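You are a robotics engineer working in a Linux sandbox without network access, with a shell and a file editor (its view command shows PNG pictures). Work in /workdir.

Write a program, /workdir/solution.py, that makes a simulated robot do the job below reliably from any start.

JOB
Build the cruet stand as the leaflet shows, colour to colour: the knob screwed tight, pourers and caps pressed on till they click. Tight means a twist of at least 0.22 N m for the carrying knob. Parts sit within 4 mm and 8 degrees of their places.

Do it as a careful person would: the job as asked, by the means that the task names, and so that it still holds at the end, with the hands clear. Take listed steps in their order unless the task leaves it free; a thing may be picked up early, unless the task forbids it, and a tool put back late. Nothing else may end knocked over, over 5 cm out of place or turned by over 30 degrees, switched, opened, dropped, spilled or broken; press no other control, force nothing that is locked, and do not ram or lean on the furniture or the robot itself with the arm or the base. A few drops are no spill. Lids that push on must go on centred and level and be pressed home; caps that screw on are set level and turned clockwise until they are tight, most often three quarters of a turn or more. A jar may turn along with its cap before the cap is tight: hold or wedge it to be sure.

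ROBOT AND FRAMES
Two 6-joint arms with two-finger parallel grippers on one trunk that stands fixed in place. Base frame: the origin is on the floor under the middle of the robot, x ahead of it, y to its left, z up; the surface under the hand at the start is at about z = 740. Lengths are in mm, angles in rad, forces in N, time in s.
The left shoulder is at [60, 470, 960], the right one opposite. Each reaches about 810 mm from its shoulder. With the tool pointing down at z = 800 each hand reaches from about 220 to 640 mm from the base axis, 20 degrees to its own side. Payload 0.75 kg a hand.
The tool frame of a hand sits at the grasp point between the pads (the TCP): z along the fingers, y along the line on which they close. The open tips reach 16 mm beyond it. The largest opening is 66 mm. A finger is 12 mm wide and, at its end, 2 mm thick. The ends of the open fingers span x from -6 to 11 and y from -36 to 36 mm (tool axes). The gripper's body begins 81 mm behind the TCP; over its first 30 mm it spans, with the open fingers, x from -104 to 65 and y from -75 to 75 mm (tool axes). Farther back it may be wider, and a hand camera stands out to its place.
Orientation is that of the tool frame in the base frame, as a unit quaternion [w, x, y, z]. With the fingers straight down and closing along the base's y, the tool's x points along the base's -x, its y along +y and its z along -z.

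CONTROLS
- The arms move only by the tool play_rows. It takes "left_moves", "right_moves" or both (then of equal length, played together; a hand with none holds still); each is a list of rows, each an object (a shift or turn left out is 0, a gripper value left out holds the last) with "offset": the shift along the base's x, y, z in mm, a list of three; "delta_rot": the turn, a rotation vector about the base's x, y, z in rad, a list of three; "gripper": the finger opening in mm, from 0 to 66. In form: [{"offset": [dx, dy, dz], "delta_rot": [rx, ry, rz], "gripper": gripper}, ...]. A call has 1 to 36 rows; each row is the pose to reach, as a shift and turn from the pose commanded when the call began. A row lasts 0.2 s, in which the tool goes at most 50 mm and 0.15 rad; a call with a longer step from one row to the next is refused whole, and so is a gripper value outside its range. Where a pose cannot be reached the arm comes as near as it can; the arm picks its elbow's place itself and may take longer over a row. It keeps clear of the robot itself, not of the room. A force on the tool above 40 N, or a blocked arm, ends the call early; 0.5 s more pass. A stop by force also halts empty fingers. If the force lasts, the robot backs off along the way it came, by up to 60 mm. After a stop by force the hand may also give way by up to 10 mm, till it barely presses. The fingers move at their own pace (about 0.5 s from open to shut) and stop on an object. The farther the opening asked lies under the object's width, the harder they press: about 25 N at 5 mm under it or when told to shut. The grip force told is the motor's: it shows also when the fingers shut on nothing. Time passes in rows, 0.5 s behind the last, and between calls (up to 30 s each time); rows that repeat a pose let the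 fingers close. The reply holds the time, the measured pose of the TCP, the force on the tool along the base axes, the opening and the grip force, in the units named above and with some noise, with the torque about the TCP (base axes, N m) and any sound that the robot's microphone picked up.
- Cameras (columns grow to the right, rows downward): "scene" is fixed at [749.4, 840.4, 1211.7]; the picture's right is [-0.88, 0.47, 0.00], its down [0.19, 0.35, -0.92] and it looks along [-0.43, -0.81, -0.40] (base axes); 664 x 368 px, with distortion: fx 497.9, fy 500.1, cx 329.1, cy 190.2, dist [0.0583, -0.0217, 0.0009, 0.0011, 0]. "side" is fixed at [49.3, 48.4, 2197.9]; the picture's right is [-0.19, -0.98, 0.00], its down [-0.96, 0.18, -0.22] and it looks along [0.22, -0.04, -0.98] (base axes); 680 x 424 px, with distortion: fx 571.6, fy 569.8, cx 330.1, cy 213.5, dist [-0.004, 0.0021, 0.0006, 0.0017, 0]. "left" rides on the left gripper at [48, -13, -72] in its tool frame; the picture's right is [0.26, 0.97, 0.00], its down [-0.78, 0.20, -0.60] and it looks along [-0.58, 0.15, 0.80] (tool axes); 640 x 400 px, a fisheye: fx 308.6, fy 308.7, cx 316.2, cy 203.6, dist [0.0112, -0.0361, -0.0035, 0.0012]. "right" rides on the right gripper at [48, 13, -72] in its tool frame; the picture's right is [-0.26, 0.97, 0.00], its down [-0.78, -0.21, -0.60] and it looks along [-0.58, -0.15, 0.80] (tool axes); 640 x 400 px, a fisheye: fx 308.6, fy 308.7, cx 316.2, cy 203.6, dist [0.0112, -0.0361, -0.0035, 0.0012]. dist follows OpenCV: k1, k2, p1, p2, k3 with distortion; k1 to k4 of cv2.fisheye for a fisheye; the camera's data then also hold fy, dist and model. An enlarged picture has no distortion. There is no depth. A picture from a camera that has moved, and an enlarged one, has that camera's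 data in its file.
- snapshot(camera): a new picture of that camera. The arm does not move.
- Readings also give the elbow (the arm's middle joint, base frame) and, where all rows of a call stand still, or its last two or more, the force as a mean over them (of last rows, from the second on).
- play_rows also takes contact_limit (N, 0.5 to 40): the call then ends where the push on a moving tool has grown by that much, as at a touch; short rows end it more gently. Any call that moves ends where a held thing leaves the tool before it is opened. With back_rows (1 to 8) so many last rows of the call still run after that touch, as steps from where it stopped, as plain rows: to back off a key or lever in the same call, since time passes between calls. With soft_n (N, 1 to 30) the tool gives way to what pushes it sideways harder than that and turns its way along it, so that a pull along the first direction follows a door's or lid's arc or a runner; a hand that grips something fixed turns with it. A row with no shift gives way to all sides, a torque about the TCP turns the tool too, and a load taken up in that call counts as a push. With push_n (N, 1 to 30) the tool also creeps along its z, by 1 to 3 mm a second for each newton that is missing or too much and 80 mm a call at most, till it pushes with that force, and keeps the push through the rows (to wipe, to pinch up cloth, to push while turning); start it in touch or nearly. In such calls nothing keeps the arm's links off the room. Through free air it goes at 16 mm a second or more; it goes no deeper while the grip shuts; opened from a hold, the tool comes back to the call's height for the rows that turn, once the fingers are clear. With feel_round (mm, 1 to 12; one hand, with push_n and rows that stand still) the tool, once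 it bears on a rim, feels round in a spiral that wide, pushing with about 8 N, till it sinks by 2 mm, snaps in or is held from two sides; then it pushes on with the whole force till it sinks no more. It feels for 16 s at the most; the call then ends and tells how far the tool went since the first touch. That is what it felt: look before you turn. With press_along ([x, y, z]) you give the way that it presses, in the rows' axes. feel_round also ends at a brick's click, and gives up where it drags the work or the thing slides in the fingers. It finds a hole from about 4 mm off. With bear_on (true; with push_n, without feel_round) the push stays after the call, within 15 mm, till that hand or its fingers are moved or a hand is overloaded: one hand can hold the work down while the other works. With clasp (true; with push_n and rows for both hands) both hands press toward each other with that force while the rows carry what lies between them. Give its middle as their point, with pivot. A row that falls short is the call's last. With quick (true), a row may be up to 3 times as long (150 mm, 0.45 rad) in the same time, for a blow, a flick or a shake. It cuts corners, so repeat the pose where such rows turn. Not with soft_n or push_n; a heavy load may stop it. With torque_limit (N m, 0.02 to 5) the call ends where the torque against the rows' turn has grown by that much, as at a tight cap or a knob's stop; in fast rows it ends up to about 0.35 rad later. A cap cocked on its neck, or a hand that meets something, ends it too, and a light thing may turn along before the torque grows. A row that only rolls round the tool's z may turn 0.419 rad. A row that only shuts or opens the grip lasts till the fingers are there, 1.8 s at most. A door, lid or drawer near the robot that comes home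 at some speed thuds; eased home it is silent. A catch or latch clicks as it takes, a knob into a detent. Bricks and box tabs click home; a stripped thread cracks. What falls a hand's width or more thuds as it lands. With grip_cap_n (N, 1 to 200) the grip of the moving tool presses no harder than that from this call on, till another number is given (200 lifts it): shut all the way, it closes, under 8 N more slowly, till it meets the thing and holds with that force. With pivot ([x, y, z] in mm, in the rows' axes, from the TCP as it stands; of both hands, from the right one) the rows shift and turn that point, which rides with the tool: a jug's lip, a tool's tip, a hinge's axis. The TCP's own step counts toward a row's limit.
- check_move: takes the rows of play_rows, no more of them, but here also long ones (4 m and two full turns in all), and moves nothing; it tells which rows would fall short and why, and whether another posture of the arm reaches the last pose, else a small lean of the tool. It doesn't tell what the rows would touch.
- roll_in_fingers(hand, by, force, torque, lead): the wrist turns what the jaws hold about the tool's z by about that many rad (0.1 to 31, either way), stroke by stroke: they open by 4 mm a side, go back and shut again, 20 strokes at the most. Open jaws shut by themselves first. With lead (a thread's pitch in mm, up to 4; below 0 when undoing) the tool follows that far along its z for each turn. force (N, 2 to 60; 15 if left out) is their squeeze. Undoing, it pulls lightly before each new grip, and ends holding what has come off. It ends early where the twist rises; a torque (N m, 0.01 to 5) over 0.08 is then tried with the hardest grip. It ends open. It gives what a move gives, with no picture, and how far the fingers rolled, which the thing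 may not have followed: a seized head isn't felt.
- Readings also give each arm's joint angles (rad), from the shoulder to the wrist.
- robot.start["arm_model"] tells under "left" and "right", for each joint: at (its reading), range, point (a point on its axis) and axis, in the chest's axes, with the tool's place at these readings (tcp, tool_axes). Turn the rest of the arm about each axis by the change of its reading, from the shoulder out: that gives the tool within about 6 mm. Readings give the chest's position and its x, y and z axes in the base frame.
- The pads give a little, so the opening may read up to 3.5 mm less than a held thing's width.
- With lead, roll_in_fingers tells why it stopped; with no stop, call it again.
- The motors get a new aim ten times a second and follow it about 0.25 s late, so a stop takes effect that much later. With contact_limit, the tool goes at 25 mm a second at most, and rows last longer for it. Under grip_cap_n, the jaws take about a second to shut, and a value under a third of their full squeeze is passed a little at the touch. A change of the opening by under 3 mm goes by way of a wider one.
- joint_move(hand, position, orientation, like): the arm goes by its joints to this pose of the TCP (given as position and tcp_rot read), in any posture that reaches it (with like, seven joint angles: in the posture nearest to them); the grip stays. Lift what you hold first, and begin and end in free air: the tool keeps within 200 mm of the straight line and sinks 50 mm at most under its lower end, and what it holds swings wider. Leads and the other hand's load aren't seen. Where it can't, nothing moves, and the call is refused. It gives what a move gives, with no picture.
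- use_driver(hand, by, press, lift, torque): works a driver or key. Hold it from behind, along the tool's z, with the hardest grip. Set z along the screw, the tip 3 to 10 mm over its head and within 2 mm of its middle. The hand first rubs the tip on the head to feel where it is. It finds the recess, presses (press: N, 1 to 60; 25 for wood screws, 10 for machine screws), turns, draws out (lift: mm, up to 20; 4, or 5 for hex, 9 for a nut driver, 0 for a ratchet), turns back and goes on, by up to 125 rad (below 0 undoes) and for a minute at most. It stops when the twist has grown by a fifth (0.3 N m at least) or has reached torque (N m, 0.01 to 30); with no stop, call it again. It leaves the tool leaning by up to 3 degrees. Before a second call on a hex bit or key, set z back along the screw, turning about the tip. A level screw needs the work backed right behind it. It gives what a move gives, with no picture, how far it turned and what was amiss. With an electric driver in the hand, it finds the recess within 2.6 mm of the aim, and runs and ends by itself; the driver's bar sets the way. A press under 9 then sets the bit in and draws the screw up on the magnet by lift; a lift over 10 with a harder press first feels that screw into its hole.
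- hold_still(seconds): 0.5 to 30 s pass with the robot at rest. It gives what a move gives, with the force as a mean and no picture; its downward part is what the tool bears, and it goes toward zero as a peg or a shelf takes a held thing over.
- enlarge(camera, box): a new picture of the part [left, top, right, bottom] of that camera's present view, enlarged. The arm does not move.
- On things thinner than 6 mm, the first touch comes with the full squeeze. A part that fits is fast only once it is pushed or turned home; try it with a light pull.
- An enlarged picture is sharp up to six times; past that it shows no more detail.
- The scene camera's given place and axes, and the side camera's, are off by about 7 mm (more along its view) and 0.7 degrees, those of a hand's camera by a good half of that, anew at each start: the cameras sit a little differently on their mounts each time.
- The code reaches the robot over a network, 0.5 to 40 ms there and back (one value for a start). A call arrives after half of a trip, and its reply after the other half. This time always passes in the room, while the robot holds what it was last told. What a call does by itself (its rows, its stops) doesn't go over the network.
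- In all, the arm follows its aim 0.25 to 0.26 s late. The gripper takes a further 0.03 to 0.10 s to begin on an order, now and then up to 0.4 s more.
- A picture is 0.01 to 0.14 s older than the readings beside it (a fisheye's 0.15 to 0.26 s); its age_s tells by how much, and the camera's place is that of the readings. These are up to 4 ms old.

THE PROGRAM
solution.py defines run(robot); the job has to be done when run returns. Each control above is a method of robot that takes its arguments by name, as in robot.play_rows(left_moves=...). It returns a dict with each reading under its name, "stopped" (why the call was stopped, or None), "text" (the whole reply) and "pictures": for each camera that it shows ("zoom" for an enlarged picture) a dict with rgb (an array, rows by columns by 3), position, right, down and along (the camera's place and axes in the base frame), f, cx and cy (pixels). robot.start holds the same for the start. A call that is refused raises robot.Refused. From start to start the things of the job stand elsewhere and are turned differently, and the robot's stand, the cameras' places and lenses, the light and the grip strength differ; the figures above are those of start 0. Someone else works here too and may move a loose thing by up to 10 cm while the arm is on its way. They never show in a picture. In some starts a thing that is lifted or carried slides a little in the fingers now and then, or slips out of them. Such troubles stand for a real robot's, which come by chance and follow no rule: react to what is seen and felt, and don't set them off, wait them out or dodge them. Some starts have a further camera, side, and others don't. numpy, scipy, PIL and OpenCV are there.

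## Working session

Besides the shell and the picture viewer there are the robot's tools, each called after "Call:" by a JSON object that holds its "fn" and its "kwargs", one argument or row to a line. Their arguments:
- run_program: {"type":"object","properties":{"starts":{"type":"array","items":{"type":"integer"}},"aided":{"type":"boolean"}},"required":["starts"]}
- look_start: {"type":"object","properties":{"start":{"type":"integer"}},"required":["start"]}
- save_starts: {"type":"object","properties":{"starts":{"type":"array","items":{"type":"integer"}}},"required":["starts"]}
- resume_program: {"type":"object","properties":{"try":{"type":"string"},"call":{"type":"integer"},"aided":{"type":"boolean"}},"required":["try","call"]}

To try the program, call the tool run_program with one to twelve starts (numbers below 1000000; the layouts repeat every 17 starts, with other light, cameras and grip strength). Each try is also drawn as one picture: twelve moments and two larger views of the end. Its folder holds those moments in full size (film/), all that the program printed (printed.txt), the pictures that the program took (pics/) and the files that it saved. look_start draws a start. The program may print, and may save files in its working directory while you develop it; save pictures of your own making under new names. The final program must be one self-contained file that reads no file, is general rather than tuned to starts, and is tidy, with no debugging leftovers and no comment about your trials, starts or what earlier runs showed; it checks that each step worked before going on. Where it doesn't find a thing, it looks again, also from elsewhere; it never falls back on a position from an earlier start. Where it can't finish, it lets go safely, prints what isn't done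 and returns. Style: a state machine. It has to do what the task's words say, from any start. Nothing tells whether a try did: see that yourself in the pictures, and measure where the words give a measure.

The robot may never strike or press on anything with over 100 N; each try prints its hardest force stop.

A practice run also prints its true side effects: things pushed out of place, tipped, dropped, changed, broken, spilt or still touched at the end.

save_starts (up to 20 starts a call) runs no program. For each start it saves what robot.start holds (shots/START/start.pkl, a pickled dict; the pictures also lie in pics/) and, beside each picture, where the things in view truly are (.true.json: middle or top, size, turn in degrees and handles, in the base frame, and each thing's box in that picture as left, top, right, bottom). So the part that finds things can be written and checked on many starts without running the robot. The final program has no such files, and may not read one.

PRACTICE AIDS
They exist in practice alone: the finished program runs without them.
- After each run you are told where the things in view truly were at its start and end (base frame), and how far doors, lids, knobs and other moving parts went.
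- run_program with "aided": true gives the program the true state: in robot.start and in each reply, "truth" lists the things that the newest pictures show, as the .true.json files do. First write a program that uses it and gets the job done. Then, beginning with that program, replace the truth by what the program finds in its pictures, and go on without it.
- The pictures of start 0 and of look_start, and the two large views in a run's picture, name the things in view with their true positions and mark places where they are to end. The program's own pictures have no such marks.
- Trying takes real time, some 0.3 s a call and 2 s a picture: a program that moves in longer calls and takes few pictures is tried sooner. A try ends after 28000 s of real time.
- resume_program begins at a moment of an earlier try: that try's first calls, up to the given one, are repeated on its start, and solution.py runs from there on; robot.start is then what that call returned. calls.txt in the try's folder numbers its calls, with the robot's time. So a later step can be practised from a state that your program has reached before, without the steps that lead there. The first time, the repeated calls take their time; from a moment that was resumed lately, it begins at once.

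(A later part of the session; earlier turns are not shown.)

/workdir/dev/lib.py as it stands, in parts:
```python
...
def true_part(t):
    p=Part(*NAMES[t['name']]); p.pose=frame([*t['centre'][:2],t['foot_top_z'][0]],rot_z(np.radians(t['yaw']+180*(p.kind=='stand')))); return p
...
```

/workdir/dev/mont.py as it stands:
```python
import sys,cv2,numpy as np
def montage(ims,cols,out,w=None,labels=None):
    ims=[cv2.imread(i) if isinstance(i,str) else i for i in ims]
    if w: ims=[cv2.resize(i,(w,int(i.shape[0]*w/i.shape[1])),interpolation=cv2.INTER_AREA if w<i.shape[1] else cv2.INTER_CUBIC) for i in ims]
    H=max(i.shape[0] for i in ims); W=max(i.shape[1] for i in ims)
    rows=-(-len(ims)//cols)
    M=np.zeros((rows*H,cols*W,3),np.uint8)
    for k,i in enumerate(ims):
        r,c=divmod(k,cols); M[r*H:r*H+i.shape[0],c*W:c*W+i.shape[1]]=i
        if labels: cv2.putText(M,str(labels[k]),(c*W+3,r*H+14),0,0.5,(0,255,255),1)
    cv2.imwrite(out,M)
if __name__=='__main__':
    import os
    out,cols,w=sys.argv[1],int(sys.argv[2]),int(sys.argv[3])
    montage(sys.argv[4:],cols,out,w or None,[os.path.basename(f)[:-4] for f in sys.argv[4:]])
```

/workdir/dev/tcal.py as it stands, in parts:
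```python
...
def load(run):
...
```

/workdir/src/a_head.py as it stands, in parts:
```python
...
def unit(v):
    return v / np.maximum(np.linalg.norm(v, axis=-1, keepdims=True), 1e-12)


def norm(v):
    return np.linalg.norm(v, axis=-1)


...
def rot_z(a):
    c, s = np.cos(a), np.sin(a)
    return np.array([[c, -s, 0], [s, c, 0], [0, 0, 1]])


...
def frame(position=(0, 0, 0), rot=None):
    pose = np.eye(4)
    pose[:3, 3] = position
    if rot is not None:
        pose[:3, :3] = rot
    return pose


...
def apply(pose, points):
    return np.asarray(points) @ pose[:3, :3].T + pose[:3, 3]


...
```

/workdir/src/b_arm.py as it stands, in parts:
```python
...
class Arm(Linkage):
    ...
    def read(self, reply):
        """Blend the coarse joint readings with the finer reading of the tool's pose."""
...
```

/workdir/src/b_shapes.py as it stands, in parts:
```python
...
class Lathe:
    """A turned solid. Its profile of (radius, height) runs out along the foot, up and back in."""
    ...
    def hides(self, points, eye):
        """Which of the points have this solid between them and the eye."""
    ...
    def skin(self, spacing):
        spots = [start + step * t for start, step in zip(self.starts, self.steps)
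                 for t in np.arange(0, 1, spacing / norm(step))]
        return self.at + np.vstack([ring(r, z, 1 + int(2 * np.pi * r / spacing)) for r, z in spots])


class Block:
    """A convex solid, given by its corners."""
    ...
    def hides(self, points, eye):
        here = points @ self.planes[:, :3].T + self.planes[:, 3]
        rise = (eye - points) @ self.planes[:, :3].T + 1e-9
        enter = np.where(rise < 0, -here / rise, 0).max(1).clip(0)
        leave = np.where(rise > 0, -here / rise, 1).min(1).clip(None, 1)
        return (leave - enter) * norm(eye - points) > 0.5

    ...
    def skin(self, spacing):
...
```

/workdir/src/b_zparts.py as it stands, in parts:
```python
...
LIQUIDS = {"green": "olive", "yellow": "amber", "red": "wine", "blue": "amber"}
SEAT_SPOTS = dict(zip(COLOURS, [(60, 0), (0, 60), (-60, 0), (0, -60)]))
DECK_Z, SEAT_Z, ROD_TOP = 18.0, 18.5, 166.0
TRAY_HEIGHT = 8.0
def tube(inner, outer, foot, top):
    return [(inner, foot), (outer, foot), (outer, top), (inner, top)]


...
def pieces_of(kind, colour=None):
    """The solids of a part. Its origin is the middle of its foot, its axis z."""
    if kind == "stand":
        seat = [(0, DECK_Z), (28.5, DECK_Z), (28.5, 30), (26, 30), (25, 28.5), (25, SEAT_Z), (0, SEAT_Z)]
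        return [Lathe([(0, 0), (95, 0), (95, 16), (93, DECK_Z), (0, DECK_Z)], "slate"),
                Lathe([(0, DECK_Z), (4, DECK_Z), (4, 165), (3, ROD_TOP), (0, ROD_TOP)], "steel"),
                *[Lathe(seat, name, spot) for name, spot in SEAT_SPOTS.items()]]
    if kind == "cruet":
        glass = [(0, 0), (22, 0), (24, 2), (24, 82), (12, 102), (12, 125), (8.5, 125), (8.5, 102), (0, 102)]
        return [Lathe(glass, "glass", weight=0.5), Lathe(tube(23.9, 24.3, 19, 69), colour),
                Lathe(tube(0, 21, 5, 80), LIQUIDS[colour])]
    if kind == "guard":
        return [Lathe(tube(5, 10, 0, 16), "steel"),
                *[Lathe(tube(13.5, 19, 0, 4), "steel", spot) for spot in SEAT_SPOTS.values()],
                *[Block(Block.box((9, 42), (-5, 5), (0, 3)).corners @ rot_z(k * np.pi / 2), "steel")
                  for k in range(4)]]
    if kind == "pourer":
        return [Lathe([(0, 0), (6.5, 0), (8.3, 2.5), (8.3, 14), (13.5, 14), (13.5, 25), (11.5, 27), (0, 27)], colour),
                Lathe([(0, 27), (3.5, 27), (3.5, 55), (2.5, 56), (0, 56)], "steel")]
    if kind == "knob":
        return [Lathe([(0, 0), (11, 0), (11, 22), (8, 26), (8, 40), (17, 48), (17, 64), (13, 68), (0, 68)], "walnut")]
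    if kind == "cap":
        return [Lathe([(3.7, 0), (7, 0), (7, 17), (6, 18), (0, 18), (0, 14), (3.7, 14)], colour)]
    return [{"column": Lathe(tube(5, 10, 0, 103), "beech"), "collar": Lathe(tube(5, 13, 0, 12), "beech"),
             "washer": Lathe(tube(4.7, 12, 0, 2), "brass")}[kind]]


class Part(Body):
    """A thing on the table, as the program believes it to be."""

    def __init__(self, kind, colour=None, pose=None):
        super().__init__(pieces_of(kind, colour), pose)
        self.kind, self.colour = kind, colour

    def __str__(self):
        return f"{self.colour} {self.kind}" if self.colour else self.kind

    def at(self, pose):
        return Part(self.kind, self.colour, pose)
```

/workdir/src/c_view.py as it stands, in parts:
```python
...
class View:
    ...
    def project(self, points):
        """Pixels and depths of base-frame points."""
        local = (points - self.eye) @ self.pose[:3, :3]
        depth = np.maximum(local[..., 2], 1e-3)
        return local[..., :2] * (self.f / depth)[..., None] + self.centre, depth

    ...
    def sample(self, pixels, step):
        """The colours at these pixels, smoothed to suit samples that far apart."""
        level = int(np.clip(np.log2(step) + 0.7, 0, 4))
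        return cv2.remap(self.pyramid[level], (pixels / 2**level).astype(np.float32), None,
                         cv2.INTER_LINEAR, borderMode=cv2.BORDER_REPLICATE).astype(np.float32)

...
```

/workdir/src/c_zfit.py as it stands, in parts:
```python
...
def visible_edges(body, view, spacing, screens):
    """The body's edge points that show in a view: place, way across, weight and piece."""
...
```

```bash
cd /workdir/dev; python - <<'E'
s=open('../src/b_zparts.py').read()
a=s.index('    if kind == "stand":'); b=s.index('class Part')
s=s[:a]+'''    if kind == "stand":
        deck = [(0, 0), (94.9, 0), (94.9, 16), (93.3, DECK_Z), (0, DECK_Z)]
        rod = [(0, DECK_Z), (3.9, DECK_Z), (3.9, ROD_TOP - 1.2), (2.9, ROD_TOP), (0, ROD_TOP)]
        seat = [(0, DECK_Z), (28.3, DECK_Z), (28.3, 30), (26.3, 30), (25.1, 28.3), (25.1, SEAT_Z),
                (0, SEAT_Z)]
        return [Lathe(deck, "slate"), Lathe(rod, "steel"),
                *[Lathe(seat, name, spot) for name, spot in SEAT_SPOTS.items()]]
    if kind == "cruet":
        glass = [(0, 0), (22, 0), (23.9, 2), (23.9, 82), (11.9, 102), (11.9, 125), (8.5, 125),
                 (8.5, 102), (0, 102)]
        return [Lathe(glass, "glass", weight=0.5), Lathe(tube(23.9, 24.1, 19, 69), colour),
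                Lathe(tube(0, 21, 5.4, 79.6), LIQUIDS[colour])]
    if kind == "guard":
        spoke = Block.box((9, 42), (-4.5, 4.5), (0, 3.2))
        return [Lathe(tube(4.8, 10.4, 0, 16), "steel"),
                *[Lathe(tube(13.6, 18.9, 0, 4), "steel", spot) for spot in SEAT_SPOTS.values()],
                *[Block(spoke.corners @ rot_z(k * np.pi / 2), "steel") for k in range(4)]]
    if kind == "pourer":
        plug = [(0, 0), (6.6, 0), (8.2, 2), (8.2, 14), (13.4, 14), (13.4, 25), (12, 27), (0, 27)]
        spout = [(0, 27), (3.4, 27), (3.4, 54.5), (2.4, 56), (0, 56)]
        return [Lathe(plug, colour), Lathe(spout, "steel")]
    if kind == "knob":
        return [Lathe([(0, 0), (10.9, 0), (10.9, 22), (7.9, 26), (7.9, 40), (16.9, 47.5),
                       (16.9, 64), (12.9, 68), (0, 68)], "walnut")]
    if kind == "cap":
        return [Lathe([(3.7, 0), (6.9, 0), (6.9, 17), (6.2, 18), (0, 18), (0, 14), (3.7, 14)], colour)]
    if kind == "washer":
        return [Lathe(tube(4.5, 11.9, 0, 2), "brass")]
    return [Lathe(tube(4.9, 9.9, 0, 103) if kind == "column" else tube(4.9, 13.1, 0, 12), "beech")]


'''+s[b:]
s=s.replace("18.0, 18.5, 166.0","18.0, 18.3, 166.0")
open('../src/b_zparts.py','w').write(s)
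E
cat > t6.py <<'E'
from lib import *
out={}
for s in range(170,187):
    arms,V,T,X=pickle.load(open(f'sv/{s}.pkl','rb'))
    parts={n:true_part(t) for n,t in T.items() if t['tilt']==0}; A=[];B=[]
    for n,p in parts.items():
        if p.kind in('guard','stand','washer'): continue
        q=p.at(p.pose); fit({q:[8,8,3,.003,.003,.05]},V,reach=12,looseness=.3); A.append(p.foot); B.append(q.foot)
    A=np.array(A);B=np.array(B); M=cv2.estimateAffinePartial2D(A[:,:2].copy(),B[:,:2].copy(),method=cv2.LMEDS)[0]; W=frame([*M[:,2],np.median((B-A)[:,2])],rot_z(M[1,0]))
    W[:2,3]+=np.median(B-apply(W,A),0)[:2]
    for p in parts.values(): p.pose=W@p.pose
    for p in parts.values(): fit({p:[1,1,.3,.003,.003,.02]},V,[q for q in parts.values() if q is not p],reach=2,looseness=.2)
    G=np.array([(x,y,740.) for x in range(330,640,10) for y in range(-540,500,10)]); C=np.full((len(V),len(G),3),np.nan)
    for k,v in enumerate(V):
        uv=v.project(G)[0][None].astype(np.float32); ok=cv2.remap(v.clear_mask,uv,None,0)[0]>0; C[k,ok]=np.log(v.sample(uv,2)[0][ok]+1)
    a=np.zeros((len(V),1,3))
    for it in range(8): b=np.nanmedian(C-a,0); a=np.nanmedian(C-b,1)[:,None]; a-=np.nanmedian(a,0)
    tb=(b[:,0]-b[:,2]>.3)&(b[:,0]>4.7)
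    print(s,'z',W[2,3].round(1),'table',np.exp(np.nanmedian(b[tb],0)).round(),'L-R',np.nanmedian(a[:14,0],0)-np.nanmedian(a[14:,0],0),'sd',np.nanstd(a[:14,0].mean(1)).round(3),np.nanstd(a[:14,0,0]-a[:14,0,2]).round(3),np.percentile(X[abs(X[:,2]-745)<12,2]-740,[10,30,50,70,90]),(abs(X[:,2]-740)<2).sum())
    cols={}
    for p in parts.values():
        for pc in p.pieces:
            if pc.colour=='glass': continue
            P=apply(p.pose,pc.skin(max(2,norm(pc.high-pc.low)/20)))
            for k,v in enumerate(V):
                uv=v.project(P)[0]; ok=cv2.remap(v.clear_mask,uv[None].astype(np.float32),None,0)[0]>0
                for q in parts.values(): ok[ok]=~q.hides(P[ok],v.eye)
                if ok.sum()<5: continue
                E=visible_edges(p,v,1,[p]); E=E[0][E[2]==1]
                ok[ok]=cKDTree(v.project(E)[0]).query(uv[ok])[0]>1.8
                if ok.any(): cols.setdefault((pc.colour,p.kind),[]).append(np.c_[v.sample(uv[ok][None],1)[0],np.full(ok.sum(),k)])
    cols[('table','')]=[np.c_[np.exp(C[k,tb])-1,np.full(tb.sum(),k)] for k in range(len(V))]; cols[('other','')]=[np.c_[np.exp(C[k,~tb])-1,np.full((~tb).sum(),k)] for k in range(len(V))]
    out[s]=(W,{n:p.pose for n,p in parts.items()},{k:np.vstack(c) for k,c in cols.items()},np.exp(a[:,0]+np.nanmedian(b[tb],0)))
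pickle.dump(out,open('cols.pkl','wb'))
E
time python t6.py 2>&1 | grep -v -i "warn\|nanmed"
```

```text
170 z -0.2 table [201. 163. 122.] L-R [-0.11 -0.09 -0.06] sd 0.043 0.005 [-0.14 -0.03  0.01  0.06  0.19] 700
171 z -0.1 table [171. 142. 108.] L-R [-0.04 -0.04 -0.03] sd 0.037 0.003 [-0.13 -0.03  0.01  0.04  0.13] 599
172 z -0.2 table [187. 158. 126.] L-R [ 0.03 -0.02 -0.06] sd 0.041 0.006 [-0.12 -0.03  0.01  0.04  0.24] 606
173 z -0.2 table [178. 153. 118.] L-R [-0.01 -0.   -0.  ] sd 0.034 0.002 [-0.12 -0.03  0.01  0.07 10.1 ] 450
174 z -0.3 table [166. 146. 115.] L-R [0.16 0.14 0.12] sd 0.05 0.005 [-0.13 -0.03  0.01  0.07  8.03] 323
175 z -0.1 table [179. 157. 126.] L-R [0.06 0.05 0.03] sd 0.057 0.004 [-0.15 -0.04  0.01  0.06  0.22] 597
176 z -0.1 table [183. 155. 114.] L-R [0.05 0.06 0.11] sd 0.055 0.009 [-0.14 -0.04  0.01  0.05  0.2 ] 565
177 z 0.0 table [134. 117.  83.] L-R [-0.   -0.   -0.03] sd 0.056 0.002 [-0.14 -0.04  0.01  0.06  0.18] 608
178 z -0.2 table [198. 175. 139.] L-R [-0.07 -0.03 -0.02] sd 0.051 0.007 [-0.14 -0.03  0.01  0.06  0.18] 736
179 z -0.4 table [141. 115.  87.] L-R [-0.04 -0.09 -0.12] sd 0.047 0.005 [-0.12 -0.03  0.    0.04  0.24] 393
180 z -0.2 table [182. 149. 112.] L-R [-0.02  0.04  0.06] sd 0.066 0.004 [-0.12 -0.04  0.    0.04  0.18] 509
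181 z -0.2 table [200. 175. 141.] L-R [-0.13 -0.1  -0.09] sd 0.04 0.003 [-0.14 -0.04  0.01  0.05  0.16] 633
182 z -0.3 table [185. 154. 115.] L-R [ 0.06  0.   -0.01] sd 0.068 0.004 [-0.13 -0.02  0.01  0.06  0.21] 265
183 z -0.4 table [146. 125.  94.] L-R [-0.09 -0.1  -0.11] sd 0.06 0.004 [-0.15 -0.02  0.01  0.06  0.25] 234
184 z -0.9 table [162. 128.  95.] L-R [0.09 0.18 0.26] sd 0.079 0.016 [-0.18 -0.02  0.03  0.09  0.24] 207
185 z 0.0 table [197. 166. 127.] L-R [-0.07 -0.07 -0.08] sd 0.053 0.005 [-0.16 -0.05  0.01  0.09  0.26] 482
186 z -0.3 table [154. 131. 102.] L-R [-0.18 -0.19 -0.19] sd 0.051 0.004 [-0.15 -0.04  0.01  0.05  0.18] 240
real	3m26.005s
user	3m25.385s
sys	0m0.668s
```

```bash
cd /workdir/dev; cat > t7.py <<'E'
from lib import *
out=pickle.load(open('cols.pkl','rb')); D={}
for s,(W,P,cols,tab) in out.items():
    g=np.array([180,152,116])/np.array([np.nanmedian(tab[:14],0),np.nanmedian(tab[14:],0)])
    for k,c in cols.items():
        c=c[~np.isnan(c[:,0])]; D.setdefault(k,[]).append(c[:,:3]*g[(c[:,3]>=14).astype(int)])
D={k:np.vstack(c) for k,c in D.items()}; pickle.dump(D,open('cols2.pkl','wb'))
def feat(c): l=np.log(c+12); return np.c_[l[:,0]-l[:,1],l[:,1]-l[:,2],l.max(1)]
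A=np.full((900,1800,3),255,np.uint8); rng=np.random.default_rng(0)
pal=dict(red=(0,0,255),green=(0,180,0),yellow=(0,220,220),blue=(255,0,0),olive=(0,110,90),amber=(0,140,255),wine=(80,0,140),beech=(255,0,255),walnut=(20,40,80),slate=(0,0,0),table=(255,220,0),other=(170,170,170),brass=(180,120,255))
pts=[]
for k,c in sorted(D.items()):
    f=feat(c); print(k,len(c),*[np.percentile(f[:,i],[5,50,95]) for i in range(3)])
    if k[0] in pal: pts+=[(x,pal[k[0]]) for x in f[rng.integers(len(f),size=6000 if k[1]=='' else 1500)]]
for i in rng.permutation(len(pts)):
    x,c=pts[i]; cv2.circle(A,(int(300+x[0]*330),int(600-x[1]*330)),1,c,-1); cv2.circle(A,(int(1200+x[0]*330),int(850-(x[2]-3)*320)),1,c,-1)
cv2.imwrite('a.png',A)
E
python t7.py
```

```text
('amber', 'cruet') 31972 [0.1  0.22 0.3 ] [0.26 0.72 1.22] [4.47 5.14 5.36]
('beech', 'collar') 22707 [0.21 0.27 0.36] [0.27 0.39 0.52] [4.32 5.04 5.36]
('beech', 'column') 16488 [0.19 0.3  0.36] [0.24 0.41 0.5 ] [4.5  4.91 5.15]
('blue', 'cruet') 53723 [-0.45  0.04  0.15] [-0.41  0.05  0.26] [4.48 4.88 5.31]
('blue', 'pourer') 16928 [-0.46 -0.3  -0.02] [-0.46 -0.35 -0.11] [4.22 4.74 5.14]
('blue', 'stand') 65080 [-0.61 -0.39 -0.28] [-0.62 -0.43 -0.35] [4.02 4.86 5.15]
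('brass', 'washer') 8462 [0.12 0.26 0.33] [0.5  0.88 1.12] [4.66 5.03 5.52]
('green', 'cap') 10356 [-0.44 -0.31 -0.05] [0.42 0.7  0.86] [3.93 4.48 4.98]
('green', 'cruet') 37682 [-0.44  0.02  0.14] [0.13 0.29 0.91] [4.38 4.84 5.33]
('green', 'pourer') 20602 [-0.46 -0.35 -0.11] [0.44 0.72 0.86] [4.2  4.63 4.95]
('green', 'stand') 71030 [-0.59 -0.42 -0.33] [0.56 0.73 1.08] [3.82 4.7  4.96]
('olive', 'cruet') 13143 [-0.06 -0.01  0.06] [0.25 0.86 1.37] [4.21 4.83 5.17]
('other', '') 467469 [-0.11  0.05  0.23] [-0.1   0.09  0.51] [4.29 4.99 5.5 ]
('red', 'cruet') 40832 [0.08 0.29 1.22] [0.06 0.21 0.3 ] [4.67 5.02 5.36]
('red', 'pourer') 20705 [0.56 1.   1.22] [0.04 0.18 0.3 ] [4.51 4.95 5.23]
('red', 'stand') 67701 [0.9  1.06 1.52] [-0.01  0.12  0.24] [4.25 5.02 5.27]
('slate', 'stand') 35853 [-0.4   0.04  0.26] [-0.38  0.05  0.96] [3.98 4.39 5.21]
('steel', 'guard') 84268 [-0.01  0.04  0.09] [-0.07  0.07  0.14] [4.31 4.76 5.53]
('steel', 'pourer') 15983 [-0.4   0.1   0.95] [-0.31  0.19  0.97] [4.15 4.66 5.07]
('steel', 'stand') 2533 [-0.05  0.09  0.28] [-0.04  0.14  0.41] [3.8  4.71 5.2 ]
('table', '') 342936 [0.06 0.16 0.22] [0.12 0.25 0.38] [4.75 5.25 5.44]
('walnut', 'knob') 22357 [0.16 0.3  0.38] [0.1  0.27 0.39] [3.98 4.46 4.83]
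('wine', 'cruet') 14673 [0.15 0.62 1.04] [-0.02  0.11  0.26] [4.23 4.76 5.12]
('yellow', 'cap') 11135 [0.18 0.23 0.3 ] [0.65 1.04 1.34] [4.44 5.01 5.44]
('yellow', 'cruet') 40349 [0.09 0.17 0.28] [0.18 0.45 1.42] [4.78 5.11 5.35]
('yellow', 'pourer') 14691 [0.2  0.23 0.29] [0.73 1.11 1.36] [4.71 5.19 5.43]
('yellow', 'stand') 69007 [0.16 0.22 0.33] [0.91 1.16 1.79] [4.43 5.22 5.46]
```

View /workdir/dev/a.png

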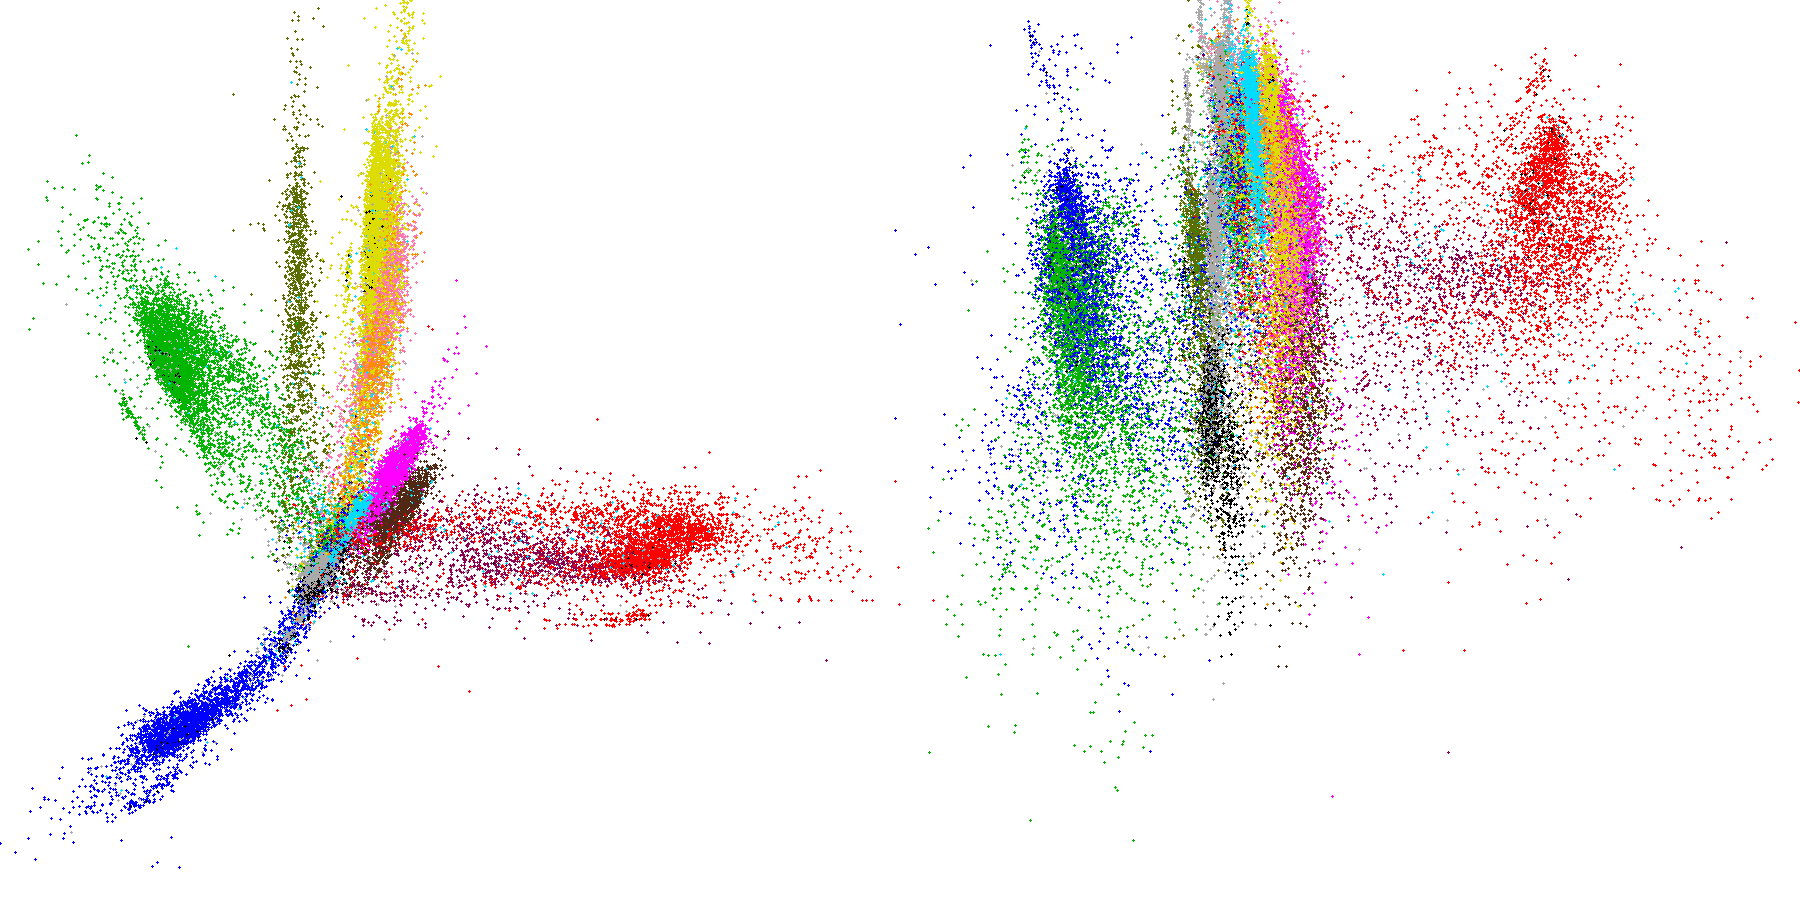

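```bash
cd /workdir/dev; cat > t8.py <<'E'
from lib import *
def line_scan(V,P,n):  # P: (a,b,len,3) candidate lines ; returns consistency score
    tot=np.zeros(P.shape[:2]); cnt=np.zeros(P.shape[:2])
    for v in V:
        g=cv2.GaussianBlur(np.log(v.rgb.astype(np.float32).mean(2)+15),(0,0),1); G=np.dstack([cv2.Sobel(g,5,1,0),cv2.Sobel(g,5,0,1)])
        uv=v.project(P)[0]; t=unit(v.project(P+n)[0]-uv); m=uv.reshape(-1,P.shape[2],2).astype(np.float32)
        s=cv2.remap(G,m,None,1).reshape(uv.shape); ok=cv2.remap(v.clear_mask,m,None,0).reshape(uv.shape[:3])
        e=abs(s[...,0]*t[...,1]-s[...,1]*t[...,0]); tot+=(ok*e/(e+.3)).sum(2); cnt+=ok.sum(2)
    return tot/(cnt+30)
ims=[]
for s in (179,180,185):
    arms,V,T,X=pickle.load(open(f'sv/{s}.pkl','rb'))
    P=np.stack(np.broadcast_arrays(np.arange(80,330,1.5)[None,:,None],np.arange(-330,330,20.)[None,None],np.arange(900,680,-1.5)[:,None,None]),-1)
    A=line_scan(V,P,[0,1,0]); mx=(A==ndimage.maximum_filter(A,15))&(A>.2); print(s,[(P[i,j,0,0],P[i,j,0,2],A[i,j].round(2)) for i,j in zip(*np.nonzero(mx))])
    ims.append(cv2.applyColorMap((A/A.max()*255).astype(np.uint8),2))
    m=(X[:,0]>600)&(X[:,0]<950)&(X[:,2]>755)&(abs(X[:,1])<400); Q=X[m]
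    for tol in (50,20,5,2):
        c=Q.mean(0); n=np.linalg.svd(Q-c)[2][2]; Q=Q[abs((Q-c)@n)<tol]
    u=unit(np.cross(n,UP)); print(len(Q),n,np.degrees(np.arcsin(abs(n[2]))),np.ptp(Q@u),Q[:,2].max())
ims=[cv2.resize(i,(640,560)) for i in ims]+[V[k].rgb[::-1,::-1,::-1].copy() for k in (14,22,5)]
montage(ims,3,'a.png')
E
python t8.py | sed 's/np.float64//g'
```

```text
179 [((317.0), (900.0), (0.28)), ((257.0), (891.0), (0.25)), ((188.0), (883.5), (0.21)), ((242.0), (880.5), (0.28)), ((279.5), (864.0), (0.32)), ((186.5), (856.5), (0.25)), ((248.0), (835.5), (0.44)), ((185.0), (834.0), (0.32)), ((327.5), (823.5), (0.31)), ((252.5), (816.0), (0.35)), ((227.0), (814.5), (0.23)), ((186.5), (798.0), (0.22)), ((210.5), (796.5), (0.26)), ((257.0), (796.5), (0.35)), ((311.0), (795.0), (0.49)), ((185.0), (769.5), (0.44)), ((321.5), (769.5), (0.39)), ((269.0), (763.5), (0.45)), ((162.5), (747.0), (0.27)), ((329.0), (747.0), (0.45)), ((275.0), (739.5), (0.67)), ((183.5), (726.0), (0.22)), ((123.5), (705.0), (0.31)), ((306.5), (697.5), (0.25)), ((242.0), (685.5), (0.33)), ((101.0), (681.0), (0.32))]
233 [-0.86  0.05  0.5 ] 30.125424803070967 421.76231403167344 1002.1489733026165
180 [((177.5), (900.0), (0.24)), ((254.0), (897.0), (0.32)), ((296.0), (888.0), (0.31)), ((206.0), (861.0), (0.24)), ((269.0), (859.5), (0.37)), ((315.5), (855.0), (0.23)), ((326.0), (841.5), (0.23)), ((176.0), (837.0), (0.36)), ((329.0), (820.5), (0.22)), ((174.5), (811.5), (0.22)), ((209.0), (807.0), (0.28)), ((191.0), (789.0), (0.3)), ((114.5), (786.0), (0.28)), ((297.5), (780.0), (0.38)), ((173.0), (771.0), (0.39)), ((329.0), (769.5), (0.4)), ((314.0), (738.0), (0.65)), ((128.0), (724.5), (0.28)), ((95.0), (690.0), (0.3))]
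137 [-0.87 -0.01  0.5 ] 30.041094964854324 477.2628374350836 1001.11203875804
185 [((177.5), (897.0), (0.21)), ((219.5), (897.0), (0.22)), ((327.5), (883.5), (0.25)), ((257.0), (880.5), (0.27)), ((177.5), (879.0), (0.22)), ((230.0), (864.0), (0.29)), ((297.5), (859.5), (0.28)), ((279.5), (846.0), (0.32)), ((180.5), (832.5), (0.38)), ((288.5), (825.0), (0.23)), ((246.5), (820.5), (0.37)), ((153.5), (817.5), (0.39)), ((132.5), (804.0), (0.39)), ((113.0), (792.0), (0.39)), ((309.5), (781.5), (0.36)), ((258.5), (777.0), (0.26)), ((182.0), (771.0), (0.51)), ((324.5), (745.5), (0.4)), ((270.5), (738.0), (0.67)), ((134.0), (735.0), (0.51)), ((278.0), (684.0), (0.26))]
211 [-0.85  0.15  0.5 ] 30.21066302109663 408.3093796996695 992.0123347119436
```

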